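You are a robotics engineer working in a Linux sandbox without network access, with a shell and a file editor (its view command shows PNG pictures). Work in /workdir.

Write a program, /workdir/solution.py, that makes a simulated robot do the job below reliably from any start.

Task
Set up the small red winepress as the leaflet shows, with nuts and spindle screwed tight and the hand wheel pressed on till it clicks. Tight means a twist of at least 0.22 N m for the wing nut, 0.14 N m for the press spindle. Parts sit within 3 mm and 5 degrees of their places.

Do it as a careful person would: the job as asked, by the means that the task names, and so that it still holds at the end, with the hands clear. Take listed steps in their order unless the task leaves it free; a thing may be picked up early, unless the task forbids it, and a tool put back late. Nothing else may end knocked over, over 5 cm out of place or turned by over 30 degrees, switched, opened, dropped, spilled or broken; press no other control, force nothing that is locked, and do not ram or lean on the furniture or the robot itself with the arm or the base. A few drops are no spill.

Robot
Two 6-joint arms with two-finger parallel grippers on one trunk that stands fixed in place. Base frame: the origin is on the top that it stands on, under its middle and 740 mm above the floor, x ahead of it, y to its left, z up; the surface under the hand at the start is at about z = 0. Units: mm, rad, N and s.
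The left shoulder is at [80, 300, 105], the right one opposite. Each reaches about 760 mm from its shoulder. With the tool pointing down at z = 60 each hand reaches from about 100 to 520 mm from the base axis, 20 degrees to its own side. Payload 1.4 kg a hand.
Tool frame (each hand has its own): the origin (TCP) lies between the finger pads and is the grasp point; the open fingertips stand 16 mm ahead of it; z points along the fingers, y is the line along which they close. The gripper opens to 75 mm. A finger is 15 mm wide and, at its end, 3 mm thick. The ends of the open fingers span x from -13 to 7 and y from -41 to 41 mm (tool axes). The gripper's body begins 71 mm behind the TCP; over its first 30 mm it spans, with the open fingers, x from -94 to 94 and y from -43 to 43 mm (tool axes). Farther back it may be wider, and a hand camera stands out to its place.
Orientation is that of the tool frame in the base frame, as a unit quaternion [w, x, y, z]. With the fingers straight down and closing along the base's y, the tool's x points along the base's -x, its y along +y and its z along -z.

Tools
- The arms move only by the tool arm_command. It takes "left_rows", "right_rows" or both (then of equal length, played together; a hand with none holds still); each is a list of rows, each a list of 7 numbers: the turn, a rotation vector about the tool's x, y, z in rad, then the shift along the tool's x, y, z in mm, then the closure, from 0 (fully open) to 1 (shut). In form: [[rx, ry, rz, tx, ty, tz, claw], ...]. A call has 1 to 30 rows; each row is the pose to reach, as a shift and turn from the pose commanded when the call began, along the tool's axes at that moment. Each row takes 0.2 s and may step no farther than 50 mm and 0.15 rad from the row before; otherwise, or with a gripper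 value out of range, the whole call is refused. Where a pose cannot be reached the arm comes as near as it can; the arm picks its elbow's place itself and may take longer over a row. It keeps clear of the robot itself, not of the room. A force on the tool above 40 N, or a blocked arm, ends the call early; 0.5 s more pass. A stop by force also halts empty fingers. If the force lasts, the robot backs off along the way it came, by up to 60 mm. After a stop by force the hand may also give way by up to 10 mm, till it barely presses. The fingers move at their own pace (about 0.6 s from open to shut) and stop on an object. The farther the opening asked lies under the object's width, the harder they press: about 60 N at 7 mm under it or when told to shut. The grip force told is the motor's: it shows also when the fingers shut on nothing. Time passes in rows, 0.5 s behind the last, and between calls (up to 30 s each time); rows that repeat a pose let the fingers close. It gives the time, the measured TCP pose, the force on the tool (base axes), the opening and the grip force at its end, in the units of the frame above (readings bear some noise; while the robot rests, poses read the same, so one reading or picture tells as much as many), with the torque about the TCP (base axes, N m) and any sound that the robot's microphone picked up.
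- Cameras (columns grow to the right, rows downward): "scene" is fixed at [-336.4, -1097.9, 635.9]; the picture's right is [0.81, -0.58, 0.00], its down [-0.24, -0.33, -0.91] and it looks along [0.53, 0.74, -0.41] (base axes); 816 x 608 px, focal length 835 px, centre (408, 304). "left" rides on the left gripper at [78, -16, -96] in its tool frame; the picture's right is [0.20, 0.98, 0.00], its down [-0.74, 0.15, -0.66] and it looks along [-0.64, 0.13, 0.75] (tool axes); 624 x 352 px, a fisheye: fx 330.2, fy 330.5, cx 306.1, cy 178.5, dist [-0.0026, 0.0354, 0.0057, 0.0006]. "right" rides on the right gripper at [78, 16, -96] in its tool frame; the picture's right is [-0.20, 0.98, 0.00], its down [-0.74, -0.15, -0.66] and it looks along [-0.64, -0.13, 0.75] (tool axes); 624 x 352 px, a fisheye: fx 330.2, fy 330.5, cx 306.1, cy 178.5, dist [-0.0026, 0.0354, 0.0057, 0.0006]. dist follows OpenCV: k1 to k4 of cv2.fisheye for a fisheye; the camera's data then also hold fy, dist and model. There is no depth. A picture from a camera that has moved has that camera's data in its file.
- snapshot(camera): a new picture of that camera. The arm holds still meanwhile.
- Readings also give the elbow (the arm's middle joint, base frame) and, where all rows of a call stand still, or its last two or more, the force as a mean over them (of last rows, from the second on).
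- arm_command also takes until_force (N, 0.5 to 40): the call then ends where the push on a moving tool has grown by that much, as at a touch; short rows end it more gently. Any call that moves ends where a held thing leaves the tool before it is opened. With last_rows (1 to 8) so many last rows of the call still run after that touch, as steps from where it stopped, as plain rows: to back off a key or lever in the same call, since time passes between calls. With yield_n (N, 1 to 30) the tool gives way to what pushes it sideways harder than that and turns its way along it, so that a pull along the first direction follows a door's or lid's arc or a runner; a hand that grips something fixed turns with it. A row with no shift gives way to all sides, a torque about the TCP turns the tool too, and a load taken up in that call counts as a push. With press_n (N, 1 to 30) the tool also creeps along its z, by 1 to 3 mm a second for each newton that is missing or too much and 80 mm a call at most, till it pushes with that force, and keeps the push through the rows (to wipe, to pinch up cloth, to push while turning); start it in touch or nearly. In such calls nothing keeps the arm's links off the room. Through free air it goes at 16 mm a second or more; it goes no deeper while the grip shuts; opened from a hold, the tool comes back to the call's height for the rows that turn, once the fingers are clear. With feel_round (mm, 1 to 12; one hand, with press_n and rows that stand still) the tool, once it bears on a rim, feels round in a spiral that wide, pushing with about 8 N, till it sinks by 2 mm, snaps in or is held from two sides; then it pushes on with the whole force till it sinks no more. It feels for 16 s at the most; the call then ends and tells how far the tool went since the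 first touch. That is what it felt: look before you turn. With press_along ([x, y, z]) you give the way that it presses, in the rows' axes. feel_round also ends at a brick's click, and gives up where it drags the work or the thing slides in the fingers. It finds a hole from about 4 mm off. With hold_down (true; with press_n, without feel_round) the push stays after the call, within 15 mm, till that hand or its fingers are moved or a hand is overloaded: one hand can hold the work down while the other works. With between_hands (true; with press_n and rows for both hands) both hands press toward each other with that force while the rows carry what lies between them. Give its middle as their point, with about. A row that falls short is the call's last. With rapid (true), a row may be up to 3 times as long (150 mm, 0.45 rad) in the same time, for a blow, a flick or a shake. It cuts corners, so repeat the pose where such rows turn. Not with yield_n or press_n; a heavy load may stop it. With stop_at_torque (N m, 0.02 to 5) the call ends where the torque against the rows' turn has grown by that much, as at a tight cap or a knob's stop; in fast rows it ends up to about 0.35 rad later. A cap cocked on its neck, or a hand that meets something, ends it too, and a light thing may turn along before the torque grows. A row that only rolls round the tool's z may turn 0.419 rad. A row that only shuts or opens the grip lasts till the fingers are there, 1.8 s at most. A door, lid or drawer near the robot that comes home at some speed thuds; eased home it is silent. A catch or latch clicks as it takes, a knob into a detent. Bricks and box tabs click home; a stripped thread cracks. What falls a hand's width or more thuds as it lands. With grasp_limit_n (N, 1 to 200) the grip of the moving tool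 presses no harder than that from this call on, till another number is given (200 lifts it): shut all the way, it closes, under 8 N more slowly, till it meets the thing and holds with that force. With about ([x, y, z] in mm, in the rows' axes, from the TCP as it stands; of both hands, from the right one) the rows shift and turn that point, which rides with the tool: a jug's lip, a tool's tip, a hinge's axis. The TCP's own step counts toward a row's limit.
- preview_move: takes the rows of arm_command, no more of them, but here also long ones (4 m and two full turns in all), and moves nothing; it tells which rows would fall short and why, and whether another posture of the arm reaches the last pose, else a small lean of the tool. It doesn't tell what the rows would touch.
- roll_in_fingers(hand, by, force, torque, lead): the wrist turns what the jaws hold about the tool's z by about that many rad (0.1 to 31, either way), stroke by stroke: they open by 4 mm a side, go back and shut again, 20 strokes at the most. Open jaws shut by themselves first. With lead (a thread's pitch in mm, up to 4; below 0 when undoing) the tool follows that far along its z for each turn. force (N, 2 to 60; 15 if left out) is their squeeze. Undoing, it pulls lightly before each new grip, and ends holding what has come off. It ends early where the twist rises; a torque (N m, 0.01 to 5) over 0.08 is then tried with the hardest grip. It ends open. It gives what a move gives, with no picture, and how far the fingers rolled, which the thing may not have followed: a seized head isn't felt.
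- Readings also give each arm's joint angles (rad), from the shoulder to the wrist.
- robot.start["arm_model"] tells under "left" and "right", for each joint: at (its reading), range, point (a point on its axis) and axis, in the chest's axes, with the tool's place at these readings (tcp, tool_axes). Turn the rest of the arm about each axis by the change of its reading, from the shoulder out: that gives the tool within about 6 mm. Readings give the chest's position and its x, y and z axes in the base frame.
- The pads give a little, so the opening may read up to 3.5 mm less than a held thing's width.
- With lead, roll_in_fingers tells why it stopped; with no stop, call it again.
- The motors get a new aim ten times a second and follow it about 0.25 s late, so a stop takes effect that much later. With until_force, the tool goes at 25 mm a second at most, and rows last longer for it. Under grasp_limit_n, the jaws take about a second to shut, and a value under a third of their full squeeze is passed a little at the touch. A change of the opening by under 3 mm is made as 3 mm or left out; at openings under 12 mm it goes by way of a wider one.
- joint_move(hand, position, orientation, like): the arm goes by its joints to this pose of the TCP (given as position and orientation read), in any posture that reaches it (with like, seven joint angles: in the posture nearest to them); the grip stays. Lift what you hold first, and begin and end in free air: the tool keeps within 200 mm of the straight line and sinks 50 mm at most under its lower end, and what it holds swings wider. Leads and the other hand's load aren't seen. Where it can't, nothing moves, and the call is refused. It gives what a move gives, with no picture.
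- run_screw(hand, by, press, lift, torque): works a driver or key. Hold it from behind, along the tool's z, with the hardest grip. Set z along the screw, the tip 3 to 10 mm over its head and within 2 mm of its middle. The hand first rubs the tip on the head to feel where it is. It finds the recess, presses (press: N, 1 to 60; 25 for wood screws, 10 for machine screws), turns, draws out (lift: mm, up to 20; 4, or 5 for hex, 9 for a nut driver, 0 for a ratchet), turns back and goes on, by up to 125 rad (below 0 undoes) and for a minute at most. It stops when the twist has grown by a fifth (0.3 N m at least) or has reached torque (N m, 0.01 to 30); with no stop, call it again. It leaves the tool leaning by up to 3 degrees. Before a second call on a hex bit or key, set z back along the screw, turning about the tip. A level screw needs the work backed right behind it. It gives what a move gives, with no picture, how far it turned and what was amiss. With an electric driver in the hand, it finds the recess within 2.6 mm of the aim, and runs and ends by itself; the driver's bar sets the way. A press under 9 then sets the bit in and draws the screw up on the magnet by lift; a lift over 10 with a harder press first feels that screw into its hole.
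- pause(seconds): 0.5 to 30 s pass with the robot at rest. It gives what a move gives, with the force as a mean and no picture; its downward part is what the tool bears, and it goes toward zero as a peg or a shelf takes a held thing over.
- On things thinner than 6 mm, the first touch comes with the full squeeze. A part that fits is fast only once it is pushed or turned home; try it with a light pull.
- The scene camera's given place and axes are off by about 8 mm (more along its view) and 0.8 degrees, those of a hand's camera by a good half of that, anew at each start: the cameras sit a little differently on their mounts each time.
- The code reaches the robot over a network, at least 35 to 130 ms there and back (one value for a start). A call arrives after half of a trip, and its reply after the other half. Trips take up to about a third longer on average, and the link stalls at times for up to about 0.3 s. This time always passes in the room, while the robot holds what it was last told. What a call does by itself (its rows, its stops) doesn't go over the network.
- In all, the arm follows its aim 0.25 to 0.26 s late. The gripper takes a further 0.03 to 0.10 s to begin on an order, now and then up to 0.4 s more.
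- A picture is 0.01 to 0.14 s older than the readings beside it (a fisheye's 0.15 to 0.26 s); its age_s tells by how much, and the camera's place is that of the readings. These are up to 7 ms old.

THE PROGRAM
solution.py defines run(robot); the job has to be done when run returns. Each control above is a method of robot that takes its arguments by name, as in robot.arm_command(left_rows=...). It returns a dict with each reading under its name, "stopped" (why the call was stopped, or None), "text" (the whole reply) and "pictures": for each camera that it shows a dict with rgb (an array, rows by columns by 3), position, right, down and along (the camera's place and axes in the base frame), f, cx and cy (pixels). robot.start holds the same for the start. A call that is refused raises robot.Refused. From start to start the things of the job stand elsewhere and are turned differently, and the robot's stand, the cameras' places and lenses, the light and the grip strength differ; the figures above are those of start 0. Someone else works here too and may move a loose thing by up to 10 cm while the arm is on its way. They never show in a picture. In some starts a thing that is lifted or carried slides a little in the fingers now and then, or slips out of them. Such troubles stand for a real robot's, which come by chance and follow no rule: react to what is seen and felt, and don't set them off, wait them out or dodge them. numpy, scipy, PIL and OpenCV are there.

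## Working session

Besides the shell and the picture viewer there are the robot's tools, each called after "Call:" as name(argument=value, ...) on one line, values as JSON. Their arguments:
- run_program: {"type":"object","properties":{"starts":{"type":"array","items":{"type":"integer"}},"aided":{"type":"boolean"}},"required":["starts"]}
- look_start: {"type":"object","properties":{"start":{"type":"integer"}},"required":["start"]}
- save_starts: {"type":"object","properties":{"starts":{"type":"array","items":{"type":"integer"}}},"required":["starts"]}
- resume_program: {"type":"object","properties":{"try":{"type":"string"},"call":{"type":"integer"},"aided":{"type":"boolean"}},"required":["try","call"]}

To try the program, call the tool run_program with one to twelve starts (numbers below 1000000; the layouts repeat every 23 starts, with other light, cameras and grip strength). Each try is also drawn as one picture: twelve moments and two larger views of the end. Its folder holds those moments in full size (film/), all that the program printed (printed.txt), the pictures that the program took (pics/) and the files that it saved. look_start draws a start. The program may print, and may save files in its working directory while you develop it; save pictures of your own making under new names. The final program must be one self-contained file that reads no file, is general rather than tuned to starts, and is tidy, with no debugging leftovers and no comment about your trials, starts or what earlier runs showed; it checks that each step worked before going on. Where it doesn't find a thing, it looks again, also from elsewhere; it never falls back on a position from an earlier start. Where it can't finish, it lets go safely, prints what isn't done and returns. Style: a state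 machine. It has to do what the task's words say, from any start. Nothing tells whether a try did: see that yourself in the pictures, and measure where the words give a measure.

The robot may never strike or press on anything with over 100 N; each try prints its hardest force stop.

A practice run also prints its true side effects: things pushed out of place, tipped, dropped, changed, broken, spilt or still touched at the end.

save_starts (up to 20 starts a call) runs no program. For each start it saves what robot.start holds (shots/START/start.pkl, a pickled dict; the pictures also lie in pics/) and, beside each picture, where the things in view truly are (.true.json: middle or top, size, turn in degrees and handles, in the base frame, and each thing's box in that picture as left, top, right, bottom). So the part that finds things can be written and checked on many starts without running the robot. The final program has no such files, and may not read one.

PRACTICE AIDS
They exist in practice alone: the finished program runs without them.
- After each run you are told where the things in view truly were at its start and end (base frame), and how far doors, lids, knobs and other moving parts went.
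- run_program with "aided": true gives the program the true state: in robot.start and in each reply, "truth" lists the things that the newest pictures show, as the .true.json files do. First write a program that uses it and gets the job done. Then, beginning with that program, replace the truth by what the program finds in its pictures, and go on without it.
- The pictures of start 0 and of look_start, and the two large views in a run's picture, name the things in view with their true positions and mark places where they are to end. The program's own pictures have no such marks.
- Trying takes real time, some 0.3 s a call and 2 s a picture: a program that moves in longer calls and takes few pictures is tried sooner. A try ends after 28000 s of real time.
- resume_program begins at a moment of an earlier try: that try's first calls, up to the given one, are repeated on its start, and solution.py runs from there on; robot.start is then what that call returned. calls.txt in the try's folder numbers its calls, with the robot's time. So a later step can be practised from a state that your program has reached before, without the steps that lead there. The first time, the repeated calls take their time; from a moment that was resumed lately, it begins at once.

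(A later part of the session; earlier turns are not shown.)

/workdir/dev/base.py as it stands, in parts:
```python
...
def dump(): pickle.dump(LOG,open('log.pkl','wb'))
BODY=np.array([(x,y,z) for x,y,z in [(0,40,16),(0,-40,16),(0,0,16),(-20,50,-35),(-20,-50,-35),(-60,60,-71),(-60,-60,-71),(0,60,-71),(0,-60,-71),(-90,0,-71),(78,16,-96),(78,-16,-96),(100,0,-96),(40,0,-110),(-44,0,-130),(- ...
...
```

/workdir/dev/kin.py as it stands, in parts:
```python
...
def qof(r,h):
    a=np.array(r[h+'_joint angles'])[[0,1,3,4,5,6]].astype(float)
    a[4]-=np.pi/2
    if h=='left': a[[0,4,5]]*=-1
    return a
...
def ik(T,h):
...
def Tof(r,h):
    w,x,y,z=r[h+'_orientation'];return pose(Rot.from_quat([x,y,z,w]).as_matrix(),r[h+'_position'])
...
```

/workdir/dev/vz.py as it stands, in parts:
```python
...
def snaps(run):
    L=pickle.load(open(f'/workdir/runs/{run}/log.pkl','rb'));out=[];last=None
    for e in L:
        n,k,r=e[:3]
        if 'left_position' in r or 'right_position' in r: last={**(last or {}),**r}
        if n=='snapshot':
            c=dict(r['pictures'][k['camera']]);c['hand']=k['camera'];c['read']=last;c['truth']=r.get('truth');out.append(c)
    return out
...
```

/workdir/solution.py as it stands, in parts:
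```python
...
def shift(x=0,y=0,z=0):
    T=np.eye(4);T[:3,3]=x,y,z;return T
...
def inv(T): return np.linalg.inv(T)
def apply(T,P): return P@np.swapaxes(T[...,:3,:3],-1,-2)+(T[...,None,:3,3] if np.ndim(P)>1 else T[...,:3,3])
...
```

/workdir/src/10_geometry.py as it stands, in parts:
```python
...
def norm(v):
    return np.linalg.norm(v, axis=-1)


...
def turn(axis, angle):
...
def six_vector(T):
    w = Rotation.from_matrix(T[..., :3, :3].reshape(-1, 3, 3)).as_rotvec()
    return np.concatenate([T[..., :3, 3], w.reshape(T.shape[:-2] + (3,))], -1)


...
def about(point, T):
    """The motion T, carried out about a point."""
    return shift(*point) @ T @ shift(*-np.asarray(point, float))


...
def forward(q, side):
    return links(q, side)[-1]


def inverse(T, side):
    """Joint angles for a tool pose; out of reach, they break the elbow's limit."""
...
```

View /workdir/start0/pics/000_scene.png

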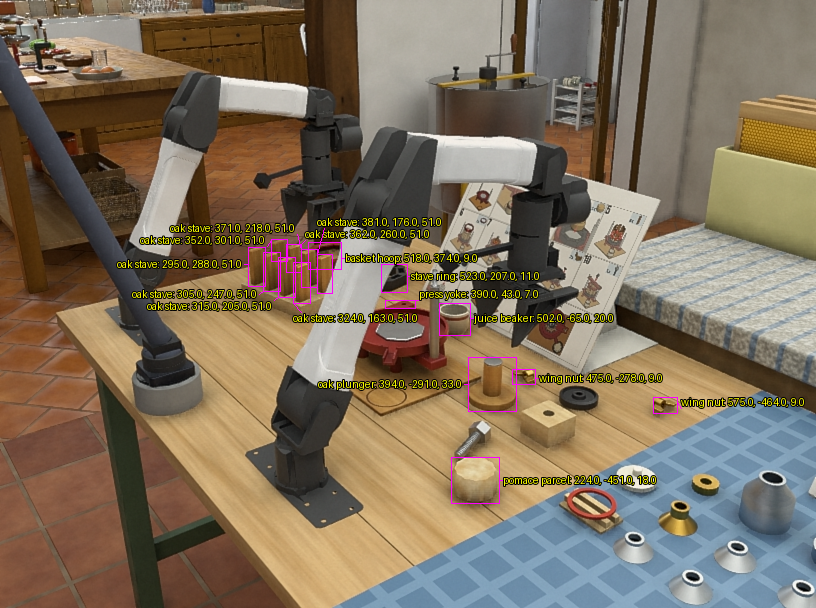

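```bash
cd /workdir && cat dev/kin.py dev/ba.py dev/vz.py dev/env.py sheet.py; ls v shots/0 shots/0/pics; cat dev/e3.py dev/t6.py
```

```text
import numpy as np, pickle, time, cv2
from scipy.spatial.transform import Rotation as Rot
np.set_printoptions(precision=3,suppress=True,linewidth=190)
HANDS=('left','right')
def rv(v): return cv2.Rodrigues(np.asarray(v,float))[0]
def logr(R): return Rot.from_matrix(R).as_rotvec()
def rot(axis,a):
    a=np.asarray(a,float);T=np.zeros(a.shape+(4,4));i,j=(axis+1)%3,(axis+2)%3
    T[...,axis,axis]=T[...,3,3]=1;T[...,i,i]=T[...,j,j]=np.cos(a);T[...,j,i]=np.sin(a);T[...,i,j]=-np.sin(a);return T
def shift(x=0,y=0,z=0):
    T=np.eye(4);T[:3,3]=x,y,z;return T
def pose(R=np.eye(3),p=(0,0,0)):
    T=np.eye(4);T[:3,:3]=R;T[:3,3]=p;return T
def inv(T): return np.linalg.inv(T)
def apply(T,P): return P@np.swapaxes(T[...,:3,:3],-1,-2)+(T[...,None,:3,3] if np.ndim(P)>1 else T[...,:3,3])
def qof(r,h):
    a=np.array(r[h+'_joint angles'])[[0,1,3,4,5,6]].astype(float)
    a[4]-=np.pi/2
    if h=='left': a[[0,4,5]]*=-1
    return a
LO=np.array([-2.58,-1.535,0.3,-1.535,-1.535,-2.059]);HI=np.array([2.58,2.059,3.054,1.535,1.535,2.059])
SIDE={'left':1,'right':-1}
AX=(2,1,1,1,0,2)
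def chain(q,h):
    q=np.asarray(q,float);T=np.eye(4);out=[]
    for j,s in enumerate([(60,300*SIDE[h],0),(20,0,105),(0,0,264),(-60,0,245),(0,0,74),(0,0,0)]):
        T=T@shift(*s)@rot(AX[j],q[...,j]);out.append(T)
    out.append(T@shift(44,0,166.3));return out
def fk(q,h): return chain(q,h)[-1]
def ik(T,h):
    R=T[...,:3,:3];W=T[...,:3,3]-R@np.array([44,0,166.3])-[60,300*SIDE[h],105]
    q1=np.arctan2(W[...,1],W[...,0]);A=rot(2,-q1)[...,:3,:3]@R
    q5=-np.arcsin(np.clip(A[...,1,2],-1,1));th=np.arctan2(A[...,0,2],A[...,2,2]);q6=np.arctan2(A[...,1,0],A[...,1,1])
    r=np.hypot(W[...,0],W[...,1])-20-74*np.sin(th);z=W[...,2]-74*np.cos(th);a,b=264,np.hypot(245,60)
    c=(r*r+z*z-a*a-b*b)/(2*a*b);e=np.arccos(np.clip(c,-1,1))
    q2=np.arctan2(r,z)-np.arctan2(b*np.sin(e),a+b*np.cos(e));q3=e+np.arctan2(60,245)
    q4=(th-q2-q3+np.pi)%(2*np.pi)-np.pi
    return np.stack([q1,q2,q3,q4,q5,q6],-1)
def margin(q): return np.minimum(q-LO,HI-q).min(-1)
def Tof(r,h):
    w,x,y,z=r[h+'_orientation'];return pose(Rot.from_quat([x,y,z,w]).as_matrix(),r[h+'_position'])
def quat(R):
    x,y,z,w=Rot.from_matrix(R).as_quat();return [w,x,y,z]
def campose(c):
    U,_,V=np.linalg.svd(np.c_[c['right'],c['down'],c['along']]);return pose(U@V,c['position'])
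MOUNT={'left':pose(rv([-0.599,-0.488,1.304]),(78,-16,-96)),'right':pose(rv([-0.516,-0.633,1.690]),(78,16,-96))}
def project(c,P):
    x,y,z=P[...,0],P[...,1],P[...,2]
    if 'dist' not in c: z=np.maximum(z,1e-3);return np.stack([c['f']*x/z+c['cx'],c['f']*y/z+c['cy']],-1)
    r=np.hypot(x,y)+1e-9;t=np.arctan2(r,z);k=c['dist'];u=t*t;s=t*(1+u*(k[0]+u*(k[1]+u*(k[2]+u*k[3]))))/r
    return np.stack([c['f']*x*s+c['cx'],c['fy']*y*s+c['cy']],-1)
def rays(c,uv):
    uv=np.asarray(uv,float);x=(uv[...,0]-c['cx'])/c['f'];y=(uv[...,1]-c['cy'])/c.get('fy',c['f'])
    if 'dist' not in c:
        d=np.stack([x,y,np.ones_like(x)],-1);return d/np.linalg.norm(d,axis=-1,keepdims=True)
    r=np.hypot(x,y)+1e-9;t=r.copy();k=c['dist']
    for _ in range(8): u=t*t;t=r/(1+u*(k[0]+u*(k[1]+u*(k[2]+u*k[3]))))
    return np.stack([x/r*np.sin(t),y/r*np.sin(t),np.cos(t)],-1)
def onplane(c,C,uv,z=0):
    d=rays(c,uv)@C[:3,:3].T;return C[:3,3]+d*((z-C[2,3])/d[...,2])[...,None]
def sift(pic,ft):
    g=cv2.cvtColor(pic.rgb,cv2.COLOR_RGB2GRAY);g=cv2.createCLAHE(2.0,(6,4)).apply(g)
    k,d=cv2.SIFT_create(1500,contrastThreshold=0.02).detectAndCompute(g,None);uv=np.array([p.pt for p in k])-0.25
    r=rays(pic.data,uv);ok=~hidden(r*300,ft);d=np.sqrt(d/d.sum(1,keepdims=True));return r[ok],d[ok]
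def match(a,b):
    s=a[1]@b[1].T;j=s.argmax(1);i=np.arange(len(j));top=np.sort(s,1)[:,-2:]
    ok=(s.argmax(0)[j]==i)&(1-top[:,1]<0.6*(1-top[:,0]))&(top[:,1]>0.85);return a[0][ok],b[0][j[ok]]
def epi(A,B,a,b):
    a=a@np.swapaxes(A[...,:3,:3],-1,-2);b=b@np.swapaxes(B[...,:3,:3],-1,-2);t=(B[...,:3,3]-A[...,:3,3])[...,None,:]
    ta,tb=np.cross(t,a),np.cross(t,b);return 330*(ta*b).sum(-1)/np.sqrt((ta*ta+tb*tb).sum(-1)+1e-9)
DT=twist(np.r_[np.zeros((1,6)),np.diag(STEP)])
def bundle(pics,C,W,D,fixed,occl,known,pairs=(),sched=((10,4),(6,2),(4,1.2),(3,0.8)),free_cam=True,shapes=shapes,sdW=None,sdD=2.0):
    keys=[k for k in D if k not in fixed];nc,no=len(pics),len(W);n=6*(nc+no)+len(keys);D0=dict(D);W0=[T for _,T in W];C0=list(C);D=dict(D);W=list(W);C=list(C)
    for reach,sg in sched:
        S=shapes(D);S1={k:shapes({**D,k:D[k]+0.05}) for k in keys}
        dep={m:[i for i,k in enumerate(keys) if S1[k][m].ends.shape==S[m].ends.shape and np.abs(S1[k][m].ends-S[m].ends).max()>1e-6] for m in S}
        M=[]
        for i,pic in enumerate(pics):
            Ci=inv(C[i]);tr=[apply(Ci@T,S[m].tris) for m,T in W]
            for j,(m,T) in enumerate(W):
                e=Edges(pic,S[m],Ci@T,[occl[i]]+tr[:j]+tr[j+1:],reach)
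                if e.n>5: M.append((i,j,e,e.P.copy(),np.array([(e.points(S1[keys[k]][m])-e.P)/0.05 for k in dep[m]]).reshape(-1,e.n,3)))
        base=np.array([D[k] for k in keys]);x=base*0
        for it in range(6):
            H=np.zeros((n,n));g=np.zeros(n);rr=[];ww=[];re=[]
            def add(idx,J,r,w): H[np.ix_(idx,idx)]+=(J*w)@J.T;g[idx]+=(J*w)@r
            for i,j,e,P0,dP in M:
                m,T=W[j];e.P=P0+np.tensordot(x[dep[m]],dP,1);X=inv(C[i])@T;r,w=e.pull(X,sg);o=e.offset(X)
                J=np.r_[(e.offset(inv(DT[1:])@X)-o)/STEP[:,None],(e.offset(X@DT[1:])-o)/STEP[:,None],(e.offset(X,e.P+0.05*dP)-o).reshape(-1,e.n)/0.05]
                add(np.r_[6*i+np.arange(6),6*(nc+j)+np.arange(6),6*(nc+no)+np.array(dep[m],int)],J,r,w/sg**2);rr.append(r);ww.append(w)
            for i,j,a,b in pairs:
                r=epi(C[i],C[j],a,b);J=np.r_[(epi(C[i]@DT[1:],C[j],a,b)-r)/STEP[:,None],(epi(C[i],C[j]@DT[1:],a,b)-r)/STEP[:,None]]
                w=1/(1+(r/sg)**2)**2;add(np.r_[6*i+np.arange(6),6*j+np.arange(6)],J,-r,w/sg**2);re.append(r)
            for i in range(nc): add(6*i+np.arange(6),np.eye(6),-untwist(inv(C0[i])@C[i]),1/np.array([10]*3+[.05]*3)**2*(1 if free_cam else 1e8))
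            for j in range(no):
                sd=np.array([.1,.1,.01,1e-5,1e-5,.003] if j in known else [10,10,.01,1e-5,1e-5,.2])
                if sdW and j in sdW: sd=np.array(sdW[j])
                add(6*(nc+j)+np.arange(6),np.eye(6),-untwist(inv(W0[j])@W[j][1]),1/sd**2)
            add(6*(nc+no)+np.arange(len(keys)),np.eye(len(keys)),np.array([D0[k] for k in keys])-base-x,np.full(len(keys),1/sdD**2))
            d=np.linalg.solve(H,g)*1.5
            C=[C[i]@twist(d[6*i:6*i+6]) for i in range(nc)];W=[(m,T@twist(d[6*(nc+j):6*(nc+j)+6])) for j,(m,T) in enumerate(W)];x=x+d[6*(nc+no):]
        D.update(zip(keys,base+x));rr=np.concatenate(rr);ww=np.concatenate(ww)
        print(sg,'w',ww.mean().round(2),'rms',np.sqrt((ww*rr**2).sum()/ww.sum()).round(3),'epi',np.median(np.abs(np.concatenate(re))).round(3) if re else '')
    cov=np.linalg.inv(H);return C,W,D,[cov[6*i:6*i+6,6*i:6*i+6] for i in range(nc)]
def gfit(obs,nb,sd,D,fixed,shapes,sched,sdD=2.0,verbose=True):
    """obs: (pic, name, blocks, f(list of 4x4)->T, occl(list of 4x4,S)->tris list). nb twist blocks with prior sd."""
    keys=[k for k in D if k not in fixed];n=6*nb+len(keys);D0=dict(D);D=dict(D);X=np.zeros((nb,6));sd=np.broadcast_to(sd,(nb,6))
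    for reach,sg in sched:
        S=shapes(D);S1={k:shapes({**D,k:D[k]+0.02}) for k in keys}
        dep={m:[i for i,k in enumerate(keys) if S1[k][m].ends.shape==S[m].ends.shape and np.abs(S1[k][m].ends-S[m].ends).max()>1e-6] for m in S};M=[]
        for pic,m,bl,f,oc in obs:
            U=list(twist(X[bl]));e=Edges(pic,S[m],f(*U),oc(S,*U),reach)
            if e.n>3: M.append((m,bl,f,e,e.P.copy(),np.array([(e.points(S1[keys[k]][m])-e.P)/0.02 for k in dep[m]]).reshape(-1,e.n,3)))
        base=np.array([D[k] for k in keys]);x=base*0
        for it in range(6):
            H=np.zeros((n,n));g=np.zeros(n);rr=[];ww=[]
            def add(idx,J,r,w): H[np.ix_(idx,idx)]+=(J*w)@J.T;g[idx]+=(J*w)@r
            for m,bl,f,e,P0,dP in M:
                e.P=P0+np.tensordot(x[dep[m]],dP,1);U=list(twist(X[bl]));T=f(*U);r,w=e.pull(T,sg);o=e.offset(T)
                J=[(e.offset(f(*U[:k],twist(X[b]+np.diag(STEP)),*U[k+1:]))-o)/STEP[:,None] for k,b in enumerate(bl)]+[(e.offset(T,e.P+0.05*dP)-o).reshape(-1,e.n)/0.05]
                add(np.concatenate([6*b+np.arange(6) for b in bl]+[6*nb+np.array(dep[m],int)]),np.concatenate(J),r,w/sg**2);rr.append(r);ww.append(w)
            add(np.arange(n),np.eye(n),np.r_[-X.ravel(),np.array([D0[k] for k in keys])-base-x],np.r_[1/sd.ravel()**2,np.full(len(keys),1/sdD**2)])
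            d=np.linalg.solve(H,g)*1.5;X=X+d[:6*nb].reshape(nb,6);x=x+d[6*nb:]
        D.update(zip(keys,base+x));rr=np.concatenate(rr);ww=np.concatenate(ww)
        if verbose: print(sg,'w',ww.mean().round(2),'rms',np.sqrt((ww*rr**2).sum()/ww.sum()).round(3))
    return X,D
def show(D): print(','.join(f'{k}={float(v):.1f}' for k,v in D.items()))
import sys; sys.path.insert(0,'/workdir/dev')
from kin import *
def snaps(run):
    L=pickle.load(open(f'/workdir/runs/{run}/log.pkl','rb'));out=[];last=None
    for e in L:
        n,k,r=e[:3]
        if 'left_position' in r or 'right_position' in r: last={**(last or {}),**r}
        if n=='snapshot':
            c=dict(r['pictures'][k['camera']]);c['hand']=k['camera'];c['read']=last;c['truth']=r.get('truth');out.append(c)
    return out
def crop(im,cx,cy,w,h,z,lab='',gain=1.0):
    M=np.float32([[z,0,-(cx-w/2)*z+(z-1)/2],[0,z,-(cy-h/2)*z+(z-1)/2]])
    o=cv2.warpAffine(im,M,(int(w*z),int(h*z)),flags=cv2.INTER_CUBIC)
    if gain!=1: o=(255*(o/255.)**(1/gain)).astype(np.uint8)
    o=np.ascontiguousarray(o[...,::-1]);cv2.putText(o,str(lab),(3,16),0,.55,(0,255,255),2);return o
def grid(ims,cols,out='/workdir/v/a.png'):
    h=max(i.shape[0] for i in ims);w=max(i.shape[1] for i in ims);rows=-(-len(ims)//cols);S=np.zeros((rows*h,cols*w,3),np.uint8)
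    for k,i in enumerate(ims): r,c=divmod(k,cols);S[r*h:r*h+i.shape[0],c*w:c*w+i.shape[1]]=i
    cv2.imwrite(out,S)
import sys; sys.path.insert(0,'/workdir/dev')
for f in ('kin','vz','vis','shapes0'): exec(open(f'/workdir/dev/{f}.py').read().replace('from kin import *',''))
def flat(x,y,yaw,z=0): return shift(x,y,z)@rot(2,np.radians(yaw))
import sys, cv2, numpy as np
def sheet(files,out,cols,scale=1.0,label=True):
    ims=[cv2.imread(f) for f in files]
    h=max(i.shape[0] for i in ims); w=max(i.shape[1] for i in ims)
    rows=(len(ims)+cols-1)//cols
    S=np.zeros((rows*h,cols*w,3),np.uint8)
    for k,i in enumerate(ims):
        r,c=divmod(k,cols); S[r*h:r*h+i.shape[0],c*w:c*w+i.shape[1]]=i
        if label: cv2.putText(S,files[k][-34:],(c*w+5,r*h+18),0,0.55,(0,255,255),2)
    if scale!=1: S=cv2.resize(S,None,fx=scale,fy=scale,interpolation=cv2.INTER_AREA if scale<1 else cv2.INTER_CUBIC)
    cv2.imwrite(out,S)
if __name__=='__main__':
    sheet(sys.argv[4:],sys.argv[1],int(sys.argv[2]),float(sys.argv[3]))
shots/0:
pics
start.pkl

shots/0/pics:
000_left.json
000_left.png
000_left.true.json
000_right.json
000_right.png
000_right.true.json
000_scene.json
000_scene.png
000_scene.true.json

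v:
a.png
b.png
c.png
def run(robot):
    b=Bot(robot)
    for h in HANDS:
        q0=np.array([0.5*SIDE[h],0.25,1.3,1.1,0.2,0.3]);b.jm(h,fk(q0,h))
        for a in list(np.arange(0,3.1,.3))+list(np.arange(2.7,-3.1,-.3))+list(np.arange(-2.7,0.1,.3)):
            r=b.rows(h,[fk(q0+np.radians(a),h)]*2)
        r=b.call('pause',seconds=3)
        b.goq(h,[np.array([0,-0.1,1.4,1.4,0.6*SIDE[h],-1.9*SIDE[h]])])
        for c in (0,.25,.5,.7,.85,1):
            r=b.rows(h,[b.cmd[h]]*5,claw=c);b.call('snapshot',camera=h);print(h,c,r[h+'_opening'],r[h+'_grip_force'])
    dump()
exec(open('/workdir/dev/env.py').read())
c=snaps('006_start3')[0];rng=np.random.default_rng(1)
exec(open('/workdir/dev/base.py').read())
N=60000;Q=rng.uniform([-1.25,-0.7,0.7,0.6,-1.0,-1.9],[1.35,0.5,1.9,1.45,1.0,1.9],(N,6));h='left'
Q=np.round(Q*20)/20
obs=[((-2000,-2000,0),(2000,2000,225)),((600,-2000,0),(2000,2000,270)),((-300,-70,0),(70,70,1200)),((-300,-900,0),(900,-130,1200))]
Q=Q[clear(Q,h,obs)>35];C=fk(Q,h)@MOUNT[h];ok=C[:,2,2]<-0.6;Q=Q[ok][:3000];C=C[ok][:3000];print(len(Q))
G=np.stack(np.meshgrid(np.arange(100,720,30),np.arange(-120,790,30),[0.]),-1).reshape(-1,3);G=G[np.hypot(G[:,0]-60,G[:,1]-300)>110]
ft=apply(inv(MOUNT[h]),finger_tris(20,4).tris);uv=np.stack(np.meshgrid(np.arange(0,624,4),np.arange(0,352,4)),-1);mask=hidden(rays(c,uv.reshape(-1,2))*300,ft).reshape(uv.shape[:2])
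P=apply(inv(C),G);u=project(c,P);ins=(u[...,0]>25)&(u[...,0]<600)&(u[...,1]>15)&(u[...,1]<335);ui=(u/4).astype(int)
vis=ins&~mask[ui[...,1].clip(0,87),ui[...,0].clip(0,155)];d=np.linalg.norm(P,axis=2);el=C[:,2,3,None]/d;w=vis*el*(430/d)**2
def val(s): return (1-np.exp(-s/0.9)).mean(-1)
pick=[]
for it in range(40):
    if len(pick)==8: pick.pop(0)
    s=w[pick].sum(0);pick.append(val(s+w).argmax())
pick=sorted(pick,key=lambda i:Q[i,0]);print(Q[pick],C[pick,:3,3].round(),val(w[pick].sum(0)))
n=vis[pick].sum(0);print(np.bincount(n))
for x in np.arange(100,720,60): print(x,''.join(str(v) for v in n[G[:,0]==x]))
```

```bash
cd /workdir && python3 - <<'E'
exec(open('dev/env.py').read())
import matplotlib
E
python3 - <<'E'
exec(open('/workdir/dev/env.py').read())
L=pickle.load(open('/workdir/runs/006_start3/log.pkl','rb'))
h='left';n=0
for name,k,r,cmd in L:
    if name in('arm_command','pause','joint_move') and n<44:
        n+=1
        if n%1==0: print(name[:3],np.degrees(ik(cmd[h],h)-[0.5,0.25,1.3,1.1,0.2,0.3])[0].round(1),np.degrees(ik(Tof(r,h),h)-[0.5,0.25,1.3,1.1,0.2,0.3]).round(2),np.degrees(qof(r,h)-[0.5,0.25,1.3,1.1,0.2,0.3]).round(2))
print(r.keys());print(L[3][2]['text'])
print(L[3][2]['left_position'],L[3][2]['left_orientation'],L[3][2]['left_joint angles'])
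c=snaps('006_start3')[0];print({k:v for k,v in c.items() if k not in('rgb','read')})
E
```

```text
joi -0.0 [ 0.03  1.07 -1.01  0.93 -0.38 -0.32] [ 0.06  1.09 -0.97  0.86 -0.36 -0.4 ]
arm -0.0 [ 0.09  0.83 -0.36  0.67 -0.32 -0.38] [ 0.06  0.86 -0.46  0.8  -0.24 -0.4 ]
arm 0.3 [ 0.17  0.81  0.09  0.5  -0.29 -0.4 ] [ 0.17  0.86  0.    0.57 -0.24 -0.4 ]
arm 0.6 [ 0.29  0.89  0.25  0.51 -0.02 -0.07] [0.34 0.86 0.23 0.57 0.05 0.  ]
arm 0.9 [0.65 0.94 0.82 0.61 0.46 0.62] [0.63 0.86 0.92 0.57 0.45 0.52]
arm 1.2 [0.99 0.96 0.98 0.72 0.84 0.79] [0.97 0.86 1.03 0.69 0.85 0.8 ]
arm 1.5 [1.24 0.94 1.3  0.8  1.09 1.15] [1.15 0.97 1.2  0.8  0.96 1.09]
arm 1.8 [1.48 1.11 1.56 1.06 1.17 1.46] [1.43 1.2  1.43 1.2  1.13 1.49]
arm 2.1 [1.95 1.53 1.84 1.7  1.78 1.86] [1.95 1.49 1.89 1.55 1.76 1.83]
arm 2.4 [2.2  1.93 2.   2.05 2.03 2.3 ] [2.18 1.78 2.23 1.89 1.94 2.29]
arm 2.7 [2.32 1.92 2.57 1.98 1.94 2.27] [2.35 1.95 2.52 1.95 1.94 2.23]
arm 3.0 [2.77 2.21 3.   2.23 2.57 2.73] [2.86 2.29 2.92 2.29 2.62 2.69]
arm 2.7 [2.61 2.24 2.93 2.31 2.64 2.68] [2.58 2.29 2.92 2.35 2.57 2.64]
arm 2.4 [2.53 2.33 2.62 2.51 2.63 2.71] [2.46 2.29 2.64 2.46 2.57 2.64]
arm 2.1 [2.24 2.29 2.45 2.43 2.29 2.57] [2.23 2.29 2.52 2.35 2.34 2.64]
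arm 1.8 [1.88 2.26 2.09 2.29 2.08 2.05] [1.83 2.29 2.01 2.35 2.17 2.12]
arm 1.5 [1.78 2.31 1.54 2.13 2.07 1.87] [1.83 2.18 1.83 1.89 2.17 1.89]
arm 1.2 [1.54 2.13 1.63 1.66 2.07 1.55] [1.55 2.06 1.72 1.55 2.05 1.49]
arm 0.9 [1.08 1.58 1.56 1.18 1.36 1.22] [1.15 1.66 1.43 1.26 1.42 1.2 ]
arm 0.6 [0.72 1.38 1.2  1.13 1.16 0.7 ] [0.74 1.38 1.32 1.09 1.13 0.69]
arm 0.3 [0.28 1.21 0.5  0.94 0.57 0.48] [0.23 1.09 0.69 0.8  0.56 0.4 ]
arm -0.0 [0.15 0.92 0.54 0.48 0.42 0.31] [0.17 0.86 0.63 0.4  0.45 0.29]
arm -0.3 [-0.06  0.5   0.34  0.19  0.34  0.12] [-0.17  0.57  0.34  0.29  0.22  0.  ]
arm -0.6 [-0.31  0.37 -0.08 -0.07  0.   -0.26] [-0.34  0.46 -0.29  0.17  0.05 -0.17]
arm -0.9 [-0.65  0.15 -0.63 -0.22 -0.4  -0.48] [-0.63  0.17 -0.57 -0.23 -0.36 -0.52]
arm -1.2 [-1.07 -0.19 -0.61 -0.66 -0.7  -0.92] [-1.03 -0.11 -0.8  -0.52 -0.76 -0.92]
arm -1.5 [-1.38 -0.39 -1.04 -0.84 -1.15 -1.09] [-1.38 -0.4  -0.97 -0.92 -1.16 -1.09]
arm -1.8 [-1.56 -0.91 -1.51 -1.35 -1.31 -1.4 ] [-1.55 -0.92 -1.38 -1.43 -1.39 -1.49]
arm -2.1 [-1.96 -1.14 -2.06 -1.72 -1.77 -1.91] [-1.95 -1.2  -2.01 -1.72 -1.73 -1.78]
arm -2.4 [-2.13 -1.49 -2.09 -1.86 -1.85 -2.23] [-2.12 -1.43 -2.06 -1.83 -1.85 -2.18]
arm -2.7 [-2.56 -1.63 -2.23 -2.16 -2.34 -2.45] [-2.52 -1.72 -2.18 -2.23 -2.36 -2.41]
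arm -3.0 [-2.78 -2.09 -2.98 -2.42 -2.55 -2.65] [-2.86 -2.12 -2.86 -2.52 -2.65 -2.69]
arm -2.7 [-2.73 -2.15 -2.81 -2.7  -2.62 -2.72] [-2.75 -2.12 -2.86 -2.64 -2.65 -2.69]
arm -2.4 [-2.54 -1.95 -3.07 -2.37 -2.61 -2.61] [-2.52 -2.12 -2.81 -2.52 -2.65 -2.58]
arm -2.1 [-2.48 -2.03 -2.84 -2.35 -2.83 -2.72] [-2.35 -2.12 -2.69 -2.41 -2.65 -2.58]
arm -1.8 [-1.84 -2.16 -2.38 -2.17 -2.06 -2.02] [-1.83 -2.12 -2.46 -2.12 -2.07 -2.01]
arm -1.5 [-1.55 -1.97 -1.97 -1.92 -1.74 -1.86] [-1.55 -1.95 -2.06 -1.83 -1.73 -1.89]
arm -1.2 [-1.42 -1.86 -1.65 -1.69 -1.7  -1.42] [-1.43 -1.95 -1.6  -1.72 -1.73 -1.49]
arm -0.9 [-1.09 -1.55 -1.44 -1.29 -1.31 -1.34] [-1.03 -1.6  -1.26 -1.43 -1.27 -1.26]
arm -0.6 [-0.66 -1.21 -0.58 -1.15 -0.8  -0.78] [-0.74 -1.2  -0.57 -1.15 -0.87 -0.8 ]
arm -0.3 [-0.4  -1.04 -0.34 -1.05 -0.48 -0.55] [-0.46 -1.03 -0.4  -1.03 -0.64 -0.57]
arm -0.0 [-0.11 -0.58 -0.02 -0.44 -0.28 -0.26] [-0.06 -0.63  0.11 -0.52 -0.24 -0.17]
pau -0.0 [-0.02 -0.66  0.11 -0.57 -0.05 -0.13] [-0.06 -0.63  0.11 -0.52 -0.18 -0.17]
arm -28.6 [ -28.41  -19.23    5.04   16.83   22.43 -125.52] [ -28.36  -19.31    5.1    16.79   22.56 -125.59]
dict_keys(['stopped', 'text', 'taken', 'pictures'])
t: 3.1
left_position: [423.4, 477.4, 188.2]
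left_orientation: [0.249, -0.079, 0.965, 0.002]
left_force: [1.1, 0.4, 0.4]
left_ft_torque: [0.0, -0.01, -0.03]
left_opening: 75.1
left_grip_force: 0.1
left_joint angles: [-0.503, 0.265, 0.0, 1.3, 1.11, 1.375, -0.293]
left_elbow: [137.9, 342.9, 360.0]
right_position: [398.7, -294.0, 105.8]
right_orientation: [-0.002, 0.001, 1.0, 0.008]
right_force: [-0.6, 0.1, -0.3]
right_ft_torque: [-0.01, 0.03, 0.02]
right_opening: 75.1
right_grip_force: 0.0
right_joint angles: [0.009, 0.435, 0.0, 1.37, 1.34, 1.555, 0.01]
right_elbow: [191.1, -298.9, 344.1]
left joints allow a turn about the tool's z of: [1.745, -2.443]
chest position: [-0.0, 0.1, 104.9]
chest axes: [[1.0, 0.0, 0.0], [0.0, 1.0, 0.0], [0.0, 0.0, 1.0]]
[423.4, 477.4, 188.2] [0.249, -0.079, 0.965, 0.002] [-0.503, 0.265, 0.0, 1.3, 1.11, 1.375, -0.293]
{'position': array([356. , 170.8, 450.3]), 'right': array([-0.9  , -0.419, -0.119]), 'down': array([-0.422,  0.906, -0.001]), 'along': array([ 0.108,  0.05 , -0.993]), 'f': 330.2, 'cx': 306.1, 'cy': 178.5, 'fy': 330.5, 'dist': array([-0.003,  0.035,  0.006,  0.001]), 'model': 'fisheye', 'age_s': 0.226, 'hand': 'left', 'truth': None}Traceback (most recent call last):
  File "<stdin>", line 2, in <module>
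ModuleNotFoundError: No module named 'matplotlib'
```

```bash
cd /workdir && df -h . | tail -1 && python3 - <<'E'
exec(open('/workdir/dev/env.py').read())
import json,glob
rows=[]
for s in range(23):
    T={}
    for f in glob.glob(f'/workdir/shots/{s}/pics/*.true.json'):
        d=json.load(open(f));d=d if isinstance(d,list) else d.get('things',d)
        for t in d:
            p=t.get('middle',t.get('top'));T[(t['name'],round(p[0]),round(p[1]))]=1
    far=[(n.split()[-1],x,y,round(min(np.hypot(x-60,y-300),np.hypot(x-60,y+300)))) for n,x,y in T]
    print(s,len(T),[f for f in far if f[3]>540 or f[3]<190 or abs(f[2])>600])
E
```

```text
/dev/vda        252G  1.7G   80G   3% /Traceback (most recent call last):
  File "<stdin>", line 9, in <module>
TypeError: 'NoneType' object is not subscriptable
```

```bash
cd /workdir && python3 - <<'E'
exec(open('/workdir/dev/env.py').read())
r=pickle.load(open('/workdir/dev/t5.pkl','rb'))
for x in r:
    if isinstance(x,dict): print(','.join(f'{k}={float(v):.2f}' for k,v in x.items()))
E
cat dev/t5.py | head -30
```

```text
r_out=56.63,r_in=38.00,r_h=22.00,s_in=41.30,s_out=53.52,s_w=13.14,h_out=57.85,h_in=42.87,h_h=17.00,t_out=78.11,t_in=74.15,t_top=65.81,t_bot=51.92,t_floor=55.95,p_r=37.41,p_top=59.73,post_y=90.19,post_r=7.43,post_z=166.64,stud_r=3.91,stud_z=191.80,lug_w=15.20,lug_y=103.24,lug_z0=32.92,lug_z1=47.74,sp_w=8.65,sp_l=107.81,sp_z=62.83,c_d=127.22,c_r=29.54,b_z=6.44,b_x0=-123.52,b_x1=69.59,b_y0=-123.64,b_y1=107.55,y_l=104.62,y_w=13.80,y_h=14.00,y_hole=4.85,y_c=7.93,y_post=89.94,st_a=5.99,st_b=13.03,st_h=90.00,st_c=-0.11,st_ch=1.24,k_r=27.24,k_in=23.95,k_h=40.00,k_r0=24.84,pl_r=36.03,pl_h=11.15,pl_s=13.71,pl_t=66.00,pa_r=29.13,pa_t=25.17,pa_h=36.00,pa_m=28.90,pa_b=27.23,w_r=28.73,w_in=22.74,w_h=10.94,w_f=9.36,w_hub=11.02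,w_top=13.93,w_hole=4.96,bl_a=26.75,bl_b=26.82,bl_h=34.07,bl_r=7.97,rk_a=53.95,rk_b=85.93,rk_h=25.71,n_r=8.30,n_h=11.15,n_b=4.24,n_t=1.70,n_z0=2.66,n_x1=18.42,n_z1=8.32,n_x2=18.32,n_z2=21.87,n_x3=12.68,n_H=22.00,n_z4=11.46,sh_r=6.85,sh_l=48.38,hx=12.96,hx_top=64.65,pg_r=2.12,pg_top=78.00,sp_z0=51.30,sp_in=5.50
exec(open('/workdir/dev/env.py').read());exec(open('/workdir/dev/ba.py').read())
P=snaps('005_start1')[16:]+snaps('004_start1')[8:]
keep,C,W,D,cov,pairs=pickle.load(open('/workdir/dev/t2.pkl','rb'));P=[P[i] for i in keep]
pics=[Picture(c) for c in P];ft=apply(inv(shift(0.5,-2.7,-.3)@MOUNT['left']),finger_tris(75).tris);S=shapes(D0)
def search(m,cands):
    sc=0
    for pic,Cw in zip(pics,C):
        for k,T in enumerate(cands[:1]): pass
        v=[]
        for T in cands:
            X=inv(Cw)@T;e=Edges(pic,S[m],X,[ft],2,2) if np.linalg.norm(X[:3,3])<300 else None
            v.append(pic.score(apply(X,e.P),e.B@X[:3,:3].T,2).sum() if e and e.n else 0)
        sc=sc+np.array(v)
    print(m,sc.round(0));return cands[sc.argmax()]
for x,y,yaw in((285,47,-89),(594,-29,130)): W.append(('nut',search('nut',[flat(x,y,yaw+a,8.5)@rot(0,np.pi/2)@shift(z=-11) for a in(0,90,180,270)])))
W.append(('spindle',search('spindle',[flat(463,63,106+a,11.5)@rot(0,np.radians(83))@rot(2,b)@shift(z=-39) for a in(0,90,180,270) for b in(0,np.pi/6)])))
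n=len(W);fix=('r_h','h_h','y_h','st_h','k_h','pl_t','pa_h','n_H','pg_top')
sdW={j:[1,1,1,.05,.05,.1] for j in(n-3,n-2,n-1)}
C,W,D,cov=bundle(pics,C,W,dict(D0),fix,[ft]*len(P),set(range(1,8))|set(range(9,17)),pairs,sched=((4,1.0),(4,1.0),(3,.8),(3,0.6),(3,0.5),(3,0.5)),sdW=sdW)
show(D)
for m,T in W[-3:]: print(m,T[:3].round(2).tolist())
pickle.dump((keep,C,W,D,cov,pairs),open('/workdir/dev/t5.pkl','wb'))
S=shapes(D);ims=[]
def zoom(i,j,size,off=(0,0,0)):
    i=keep.index(i-16) if i<56 else keep.index(i-56+40);uv=pics[i].project(apply(inv(C[i])@W[j][1],np.array(off,float)))
    ims.append(draw(pics[i],[(S[m],inv(C[i])@T) for m,T in W],400/size,1.6,(uv[0]-size/2,uv[1]-size/2,size,size)))
zoom(20,1,130,(0,0,10));zoom(20,7,90);zoom(18,7,70);zoom(35,4,130,(0,0,20));zoom(34,n-3,60,(0,0,10));zoom(35,n-3,60,(0,0,10));zoom(41,n-1,90,(0,0,39));zoom(36,n-1,70,(0,0,39))
zoom(59,0,130,(-40,-60,55));zoom(59,0,110,(0,-90,175));zoom(26,9,110,(0,0,80));zoom(29,3,130,(40,0,14))
grid(ims,4)
```

```bash
cd /workdir && head -c 700 shots/0/pics/000_left.true.json; echo; python3 - <<'E'
exec(open('/workdir/dev/env.py').read())
import json,glob
d=json.load(open('/workdir/shots/0/pics/000_scene.true.json'));print(type(d)); 
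d=d if isinstance(d,list) else list(d.values())[0]
print(d[-3:])
E
```

```text
{"time_s": 0.0, "things": [{"name": "juice beaker", "centre": [502.0, -65.0, 20.0], "size": [54.0, 51.0, 40.0], "yaw": -106.0, "tilt": 0, "foot_top_z": [0.0, 40.0], "box": [-86, 84, -20, 154]}, {"name": "stave ring", "centre": [523.0, 207.0, 11.0], "size": [113.0, 113.0, 22.0], "yaw": -166.0, "tilt": 0, "foot_top_z": [0.0, 22.0], "box": [110, 118, 244, 241]}, {"name": "oak stave", "centre": [295.0, 288.0, 51.0], "size": [12.0, 26.0, 90.0], "yaw": -77.0, "tilt": 0, "foot_top_z": [6.0, 96.0], "box": [327, -168, 397, -68]}, {"name": "oak stave", "centre": [305.0, 247.0, 51.0], "size": [12.0, 26.0, 90.0], "yaw": -77.0, "tilt": 0, "foot_top_z": [6.0, 96.0], "box": [180, -168, 280, -64]}, {"name":
<class 'dict'>Traceback (most recent call last):
  File "<stdin>", line 5, in <module>
TypeError: 'float' object is not subscriptable
```

```bash
cd /workdir && python3 - <<'E'
exec(open('/workdir/dev/env.py').read())
import json,glob
for s in range(23):
    T={}
    for f in glob.glob(f'/workdir/shots/{s}/pics/*.true.json'):
        for t in json.load(open(f))['things']:
            p=t['centre'];T[(t['name'],round(p[0]),round(p[1]))]=1
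    far=[(n.split()[-1],x,y,round(min(np.hypot(x-60,y-300),np.hypot(x-60,y+300)))) for n,x,y in T]
    print(s,len(T),[f for f in far if f[3]>560 or f[3]<190 or abs(f[2])>620])
E
```

```text
0 16 []
1 16 [('hoop', 539, 709, 630), ('yoke', 120, 477, 187), ('nut', 594, -29, 599)]
2 16 [('stave', 214, 676, 406), ('stave', 211, 633, 366), ('stave', 272, 673, 429), ('stave', 269, 630, 391), ('hoop', 632, 621, 656), ('parcel', 579, -34, 583)]
3 16 [('stave', 173, 276, 116), ('stave', 192, 238, 146), ('stave', 211, 199, 182), ('stave', 225, 302, 165), ('stave', 244, 264, 187)]
4 16 [('beaker', 208, -297, 148)]
5 16 [('beaker', 193, -380, 155), ('stave', 201, 243, 152), ('stave', 245, 280, 186), ('nut', 644, -467, 607)]
6 16 [('stave', 225, 268, 168), ('stave', 225, 225, 181), ('parcel', 164, -254, 114), ('nut', 121, -400, 117)]
7 16 [('parcel', 154, -357, 110)]
8 16 [('nut', 235, -348, 181)]
9 16 [('stave', 207, 317, 148), ('stave', 226, 278, 167), ('parcel', 208, -377, 167)]
10 16 [('beaker', 195, -371, 153), ('stave', 214, 306, 154), ('stave', 193, 268, 137), ('stave', 172, 230, 132), ('stave', 152, 193, 141)]
11 16 [('hoop', 634, 197, 583), ('plunger', 567, -549, 565)]
12 16 []
13 16 [('hoop', 645, 704, 711), ('yoke', 150, 422, 152)]
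14 16 [('stave', 249, 629, 379), ('hoop', 523, 718, 624), ('nut', 667, -35, 662), ('nut', 602, -63, 592)]
15 16 [('stave', 295, 633, 408), ('stave', 353, 634, 444), ('hoop', 513, 734, 627)]
16 16 [('stave', 200, 285, 141), ('stave', 218, 246, 167), ('plunger', 229, -307, 169)]
17 16 [('beaker', 158, -212, 132), ('stave', 170, 267, 115), ('stave', 195, 231, 152), ('stave', 218, 300, 158), ('stave', 243, 264, 187)]
18 16 [('beaker', 210, -317, 151), ('stave', 167, 285, 108), ('stave', 191, 250, 140), ('stave', 215, 214, 177), ('stave', 216, 318, 157), ('stave', 240, 282, 181)]
19 16 [('beaker', 176, -402, 154)]
20 16 [('beaker', 219, -308, 159), ('parcel', 171, -418, 162)]
21 16 [('parcel', 174, -362, 130)]
22 16 [('nut', 187, -266, 131)]
```

```bash
cd /workdir && cat > build.sh <<'E'
#!/bin/bash
# ./build.sh            -> final program ; ./build.sh dev/x.py ... -> with dev tails
cd /workdir
out=${OUT:-solution.py}
: > $out
first=1
for f in src/*.py "$@"; do
  [ $first = 1 ] || printf '\n\n' >> $out
  first=0
  cat $f >> $out
done
python3 -m py_compile $out && wc -l $out
E
chmod +x build.sh
cat > dev/rec.py <<'E'
import pickle, time, os, sys
np.set_printoptions(precision=2, suppress=True, linewidth=200)
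class Recorder:
    def __init__(s, robot):
        s.r = robot; s.start = robot.start; s.Refused = robot.Refused; s.n = 0; s.f = open('log.pkl', 'wb'); s.put('start', {}, robot.start); s.wait = 0
    def put(s, name, k, r):
        if isinstance(r, dict) and r.get('pictures'):
            r = {**r, 'pictures': {c: {**p, 'rgb': cv2.imencode('.png', p['rgb'], [cv2.IMWRITE_PNG_COMPRESSION, 1])[1]} for c, p in r['pictures'].items()}}
        pickle.dump((name, k, r), s.f); s.f.flush()
    def __getattr__(s, name):
        def call(**k):
            s.n += 1; t = time.time()
            try: r = getattr(s.r, name)(**k)
            except s.Refused as e:
                s.put(name, k, str(e)); print('REFUSED', name, e); raise
            s.wait += time.time() - t
            s.put(name, k, r)
            if r.get('stopped'): print('STOPPED', s.n, name, r['stopped'])
            return r
        return call
E
cat > dev/e4.py <<'E'
def qof(r, h):
    a = np.array(r[h + '_joint angles'])[[0, 1, 3, 4, 5, 6]].astype(float); a[4] -= np.pi / 2
    if h == 'left': a[[0, 4, 5]] *= -1
    return a
class A:
    def __init__(s, r, h):
        s.r = r; s.h = h; s.side = 1 if h == 'left' else -1; s.q = qof(r.start, h); s.claw = 0
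        T = shift(z=5) @ forward(s.q, s.side); x, y, z, w = Rotation.from_matrix(T[:3, :3]).as_quat()
        r.joint_move(hand=h, position=T[:3, 3].tolist(), orientation=[w, x, y, z]); s.sent = T; s.cmd = inverse(T, s.side)
    def rows(s, Q):
        for i in range(0, len(Q), 30):
            T = forward(np.array(Q[i:i + 30]), s.side); v = six_vector(inv(s.sent) @ T)
            rep = s.r.arm_command(**{s.h + '_rows': np.c_[v[:, 3:], v[:, :3], np.full(len(v), s.claw)].tolist()}); s.sent = T[-1]
        s.cmd = np.array(Q[-1]); s.q = qof(rep, s.h); return rep
    def go(s, q, hold=2):
        Q = np.linspace(s.cmd, q, 200); T = forward(Q, s.side); d = six_vector(inv(T[:-1]) @ T[1:])
        c = np.r_[0, np.cumsum(np.maximum(norm(d[:, :3]) / 42, norm(d[:, 3:]) / .13))]; n = int(np.ceil(c[-1])) + 1
        return s.rows([Q[np.searchsorted(c, c[-1] * (k + 1) / n - 1e-9)] for k in range(n)] + [q] * hold)
SURVEY = [[1.3,-0.15,1.5,1.4,0.7,-1.9],[1.1,0.2,1.35,1.3,0.95,-1.85],[1.05,-0.35,1.85,1.4,0.95,-1.85],[0.05,-0.1,1.55,1.25,0.8,-1.8],[-0.35,0.1,1.25,1.3,0.45,-1.8],
          [-0.2,-0.4,1.6,1.45,0,0],[-0.35,-0.2,1.55,1.45,-0.8,1.85],[0.25,-0.1,1.65,1.3,-0.85,1.8],[0.7,-0.5,1.75,1.45,-0.9,1.8],[0.7,-0.6,1.85,1.45,0,0]]
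def run(robot):
    r = Recorder(robot); arms = [A(r, h) for h in ('left', 'right')]; rng = np.random.default_rng(0)
    for a in arms:
        T = a.sent; u = np.linspace(0, 1, 9)[1:]
        a.rows(inverse(shift(z=150 * u) @ about(T[:3, 3], turn(1, -0.45 * u)) @ T, a.side))
        a.go(np.array([0.8 * a.side, -0.3, 1.4, 1.3, 0, 0]))
    for a in arms:
        for k, q in enumerate(SURVEY):
            a.claw = (0, .8, .4, .8, .8, 0, .8, .6, .8, .2)[k]
            a.go(np.array(q) * [a.side, 1, 1, 1, a.side, a.side], 3); r.snapshot(camera=a.h)
    a = arms[0]; q0 = np.array([0.3, 0.2, 1.05, 1.25, 0.1, 0.2]); a.go(q0)
    band = np.array([.2, .9, .6, .45, .45, .3]) * DEG
    def show(n, q): print(n, (a.q - q) / DEG, (forward(a.q, 1) - forward(q, 1))[:3, 3])
    for k in range(6):
        q = q0 + rng.normal(0, .02, 6); a.go(q, 0)
        a.rows([q + band * (-1) ** (i // 1) * (2.2 - 2.0 * i / 28) for i in range(29)] + [q]); show('fast', q)
    for k in range(6):
        q = q0 + rng.normal(0, .02, 6); a.go(q, 0)
        a.rows([q + band * (-1) ** (i // 2) * (2.0 - 1.6 * (i // 2) / 13) for i in range(28)] + [q] * 2); show('slow', q)
    for k in range(6):
        q = q0 + rng.normal(0, .02, 6); a.go(q - 0.04, 0); a.rows([q - 0.04 + (0.04 + band) * (1 - (1 - u) ** 2) for u in np.linspace(0, 1, 12)]); show('creep', q)
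    a.rows([q + band]); show('hold', q)
    for k in range(12): a.rows([q + band + (k + 1) * 0.05 * DEG] * 2); show('tiny', q)
E
./build.sh dev/rec.py dev/e4.py && python3 - <<'E'
exec(open('/workdir/solution.py').read())
exec(open('/workdir/dev/base.py').read().split('BODY=')[1].join(['BODY=','']).split('def clear')[0])
S=np.array([[0.8,-0.3,1.4,1.3,0,0]]+SURVEY)
for a,b in zip(S,S[1:]):
    P=apply(forward(np.linspace(a,b,30),1),BODY);print(P[...,2].min().round(),P[...,0].max().round(),forward(b,1)[:3,3].round())
E
```

```text
219 solution.py
267.0 311.0 [270. 539. 322.]
267.0 394.0 [369. 555. 302.]
267.0 394.0 [305. 406. 301.]
267.0 419.0 [374. 166. 317.]
276.0 432.0 [377.  66. 304.]
242.0 432.0 [254. 261. 260.]
235.0 395.0 [354. 351. 330.]
266.0 396.0 [304. 520. 290.]
266.0 372.0 [ 95. 534. 345.]
203.0 230.0 [173. 395. 221.]
```

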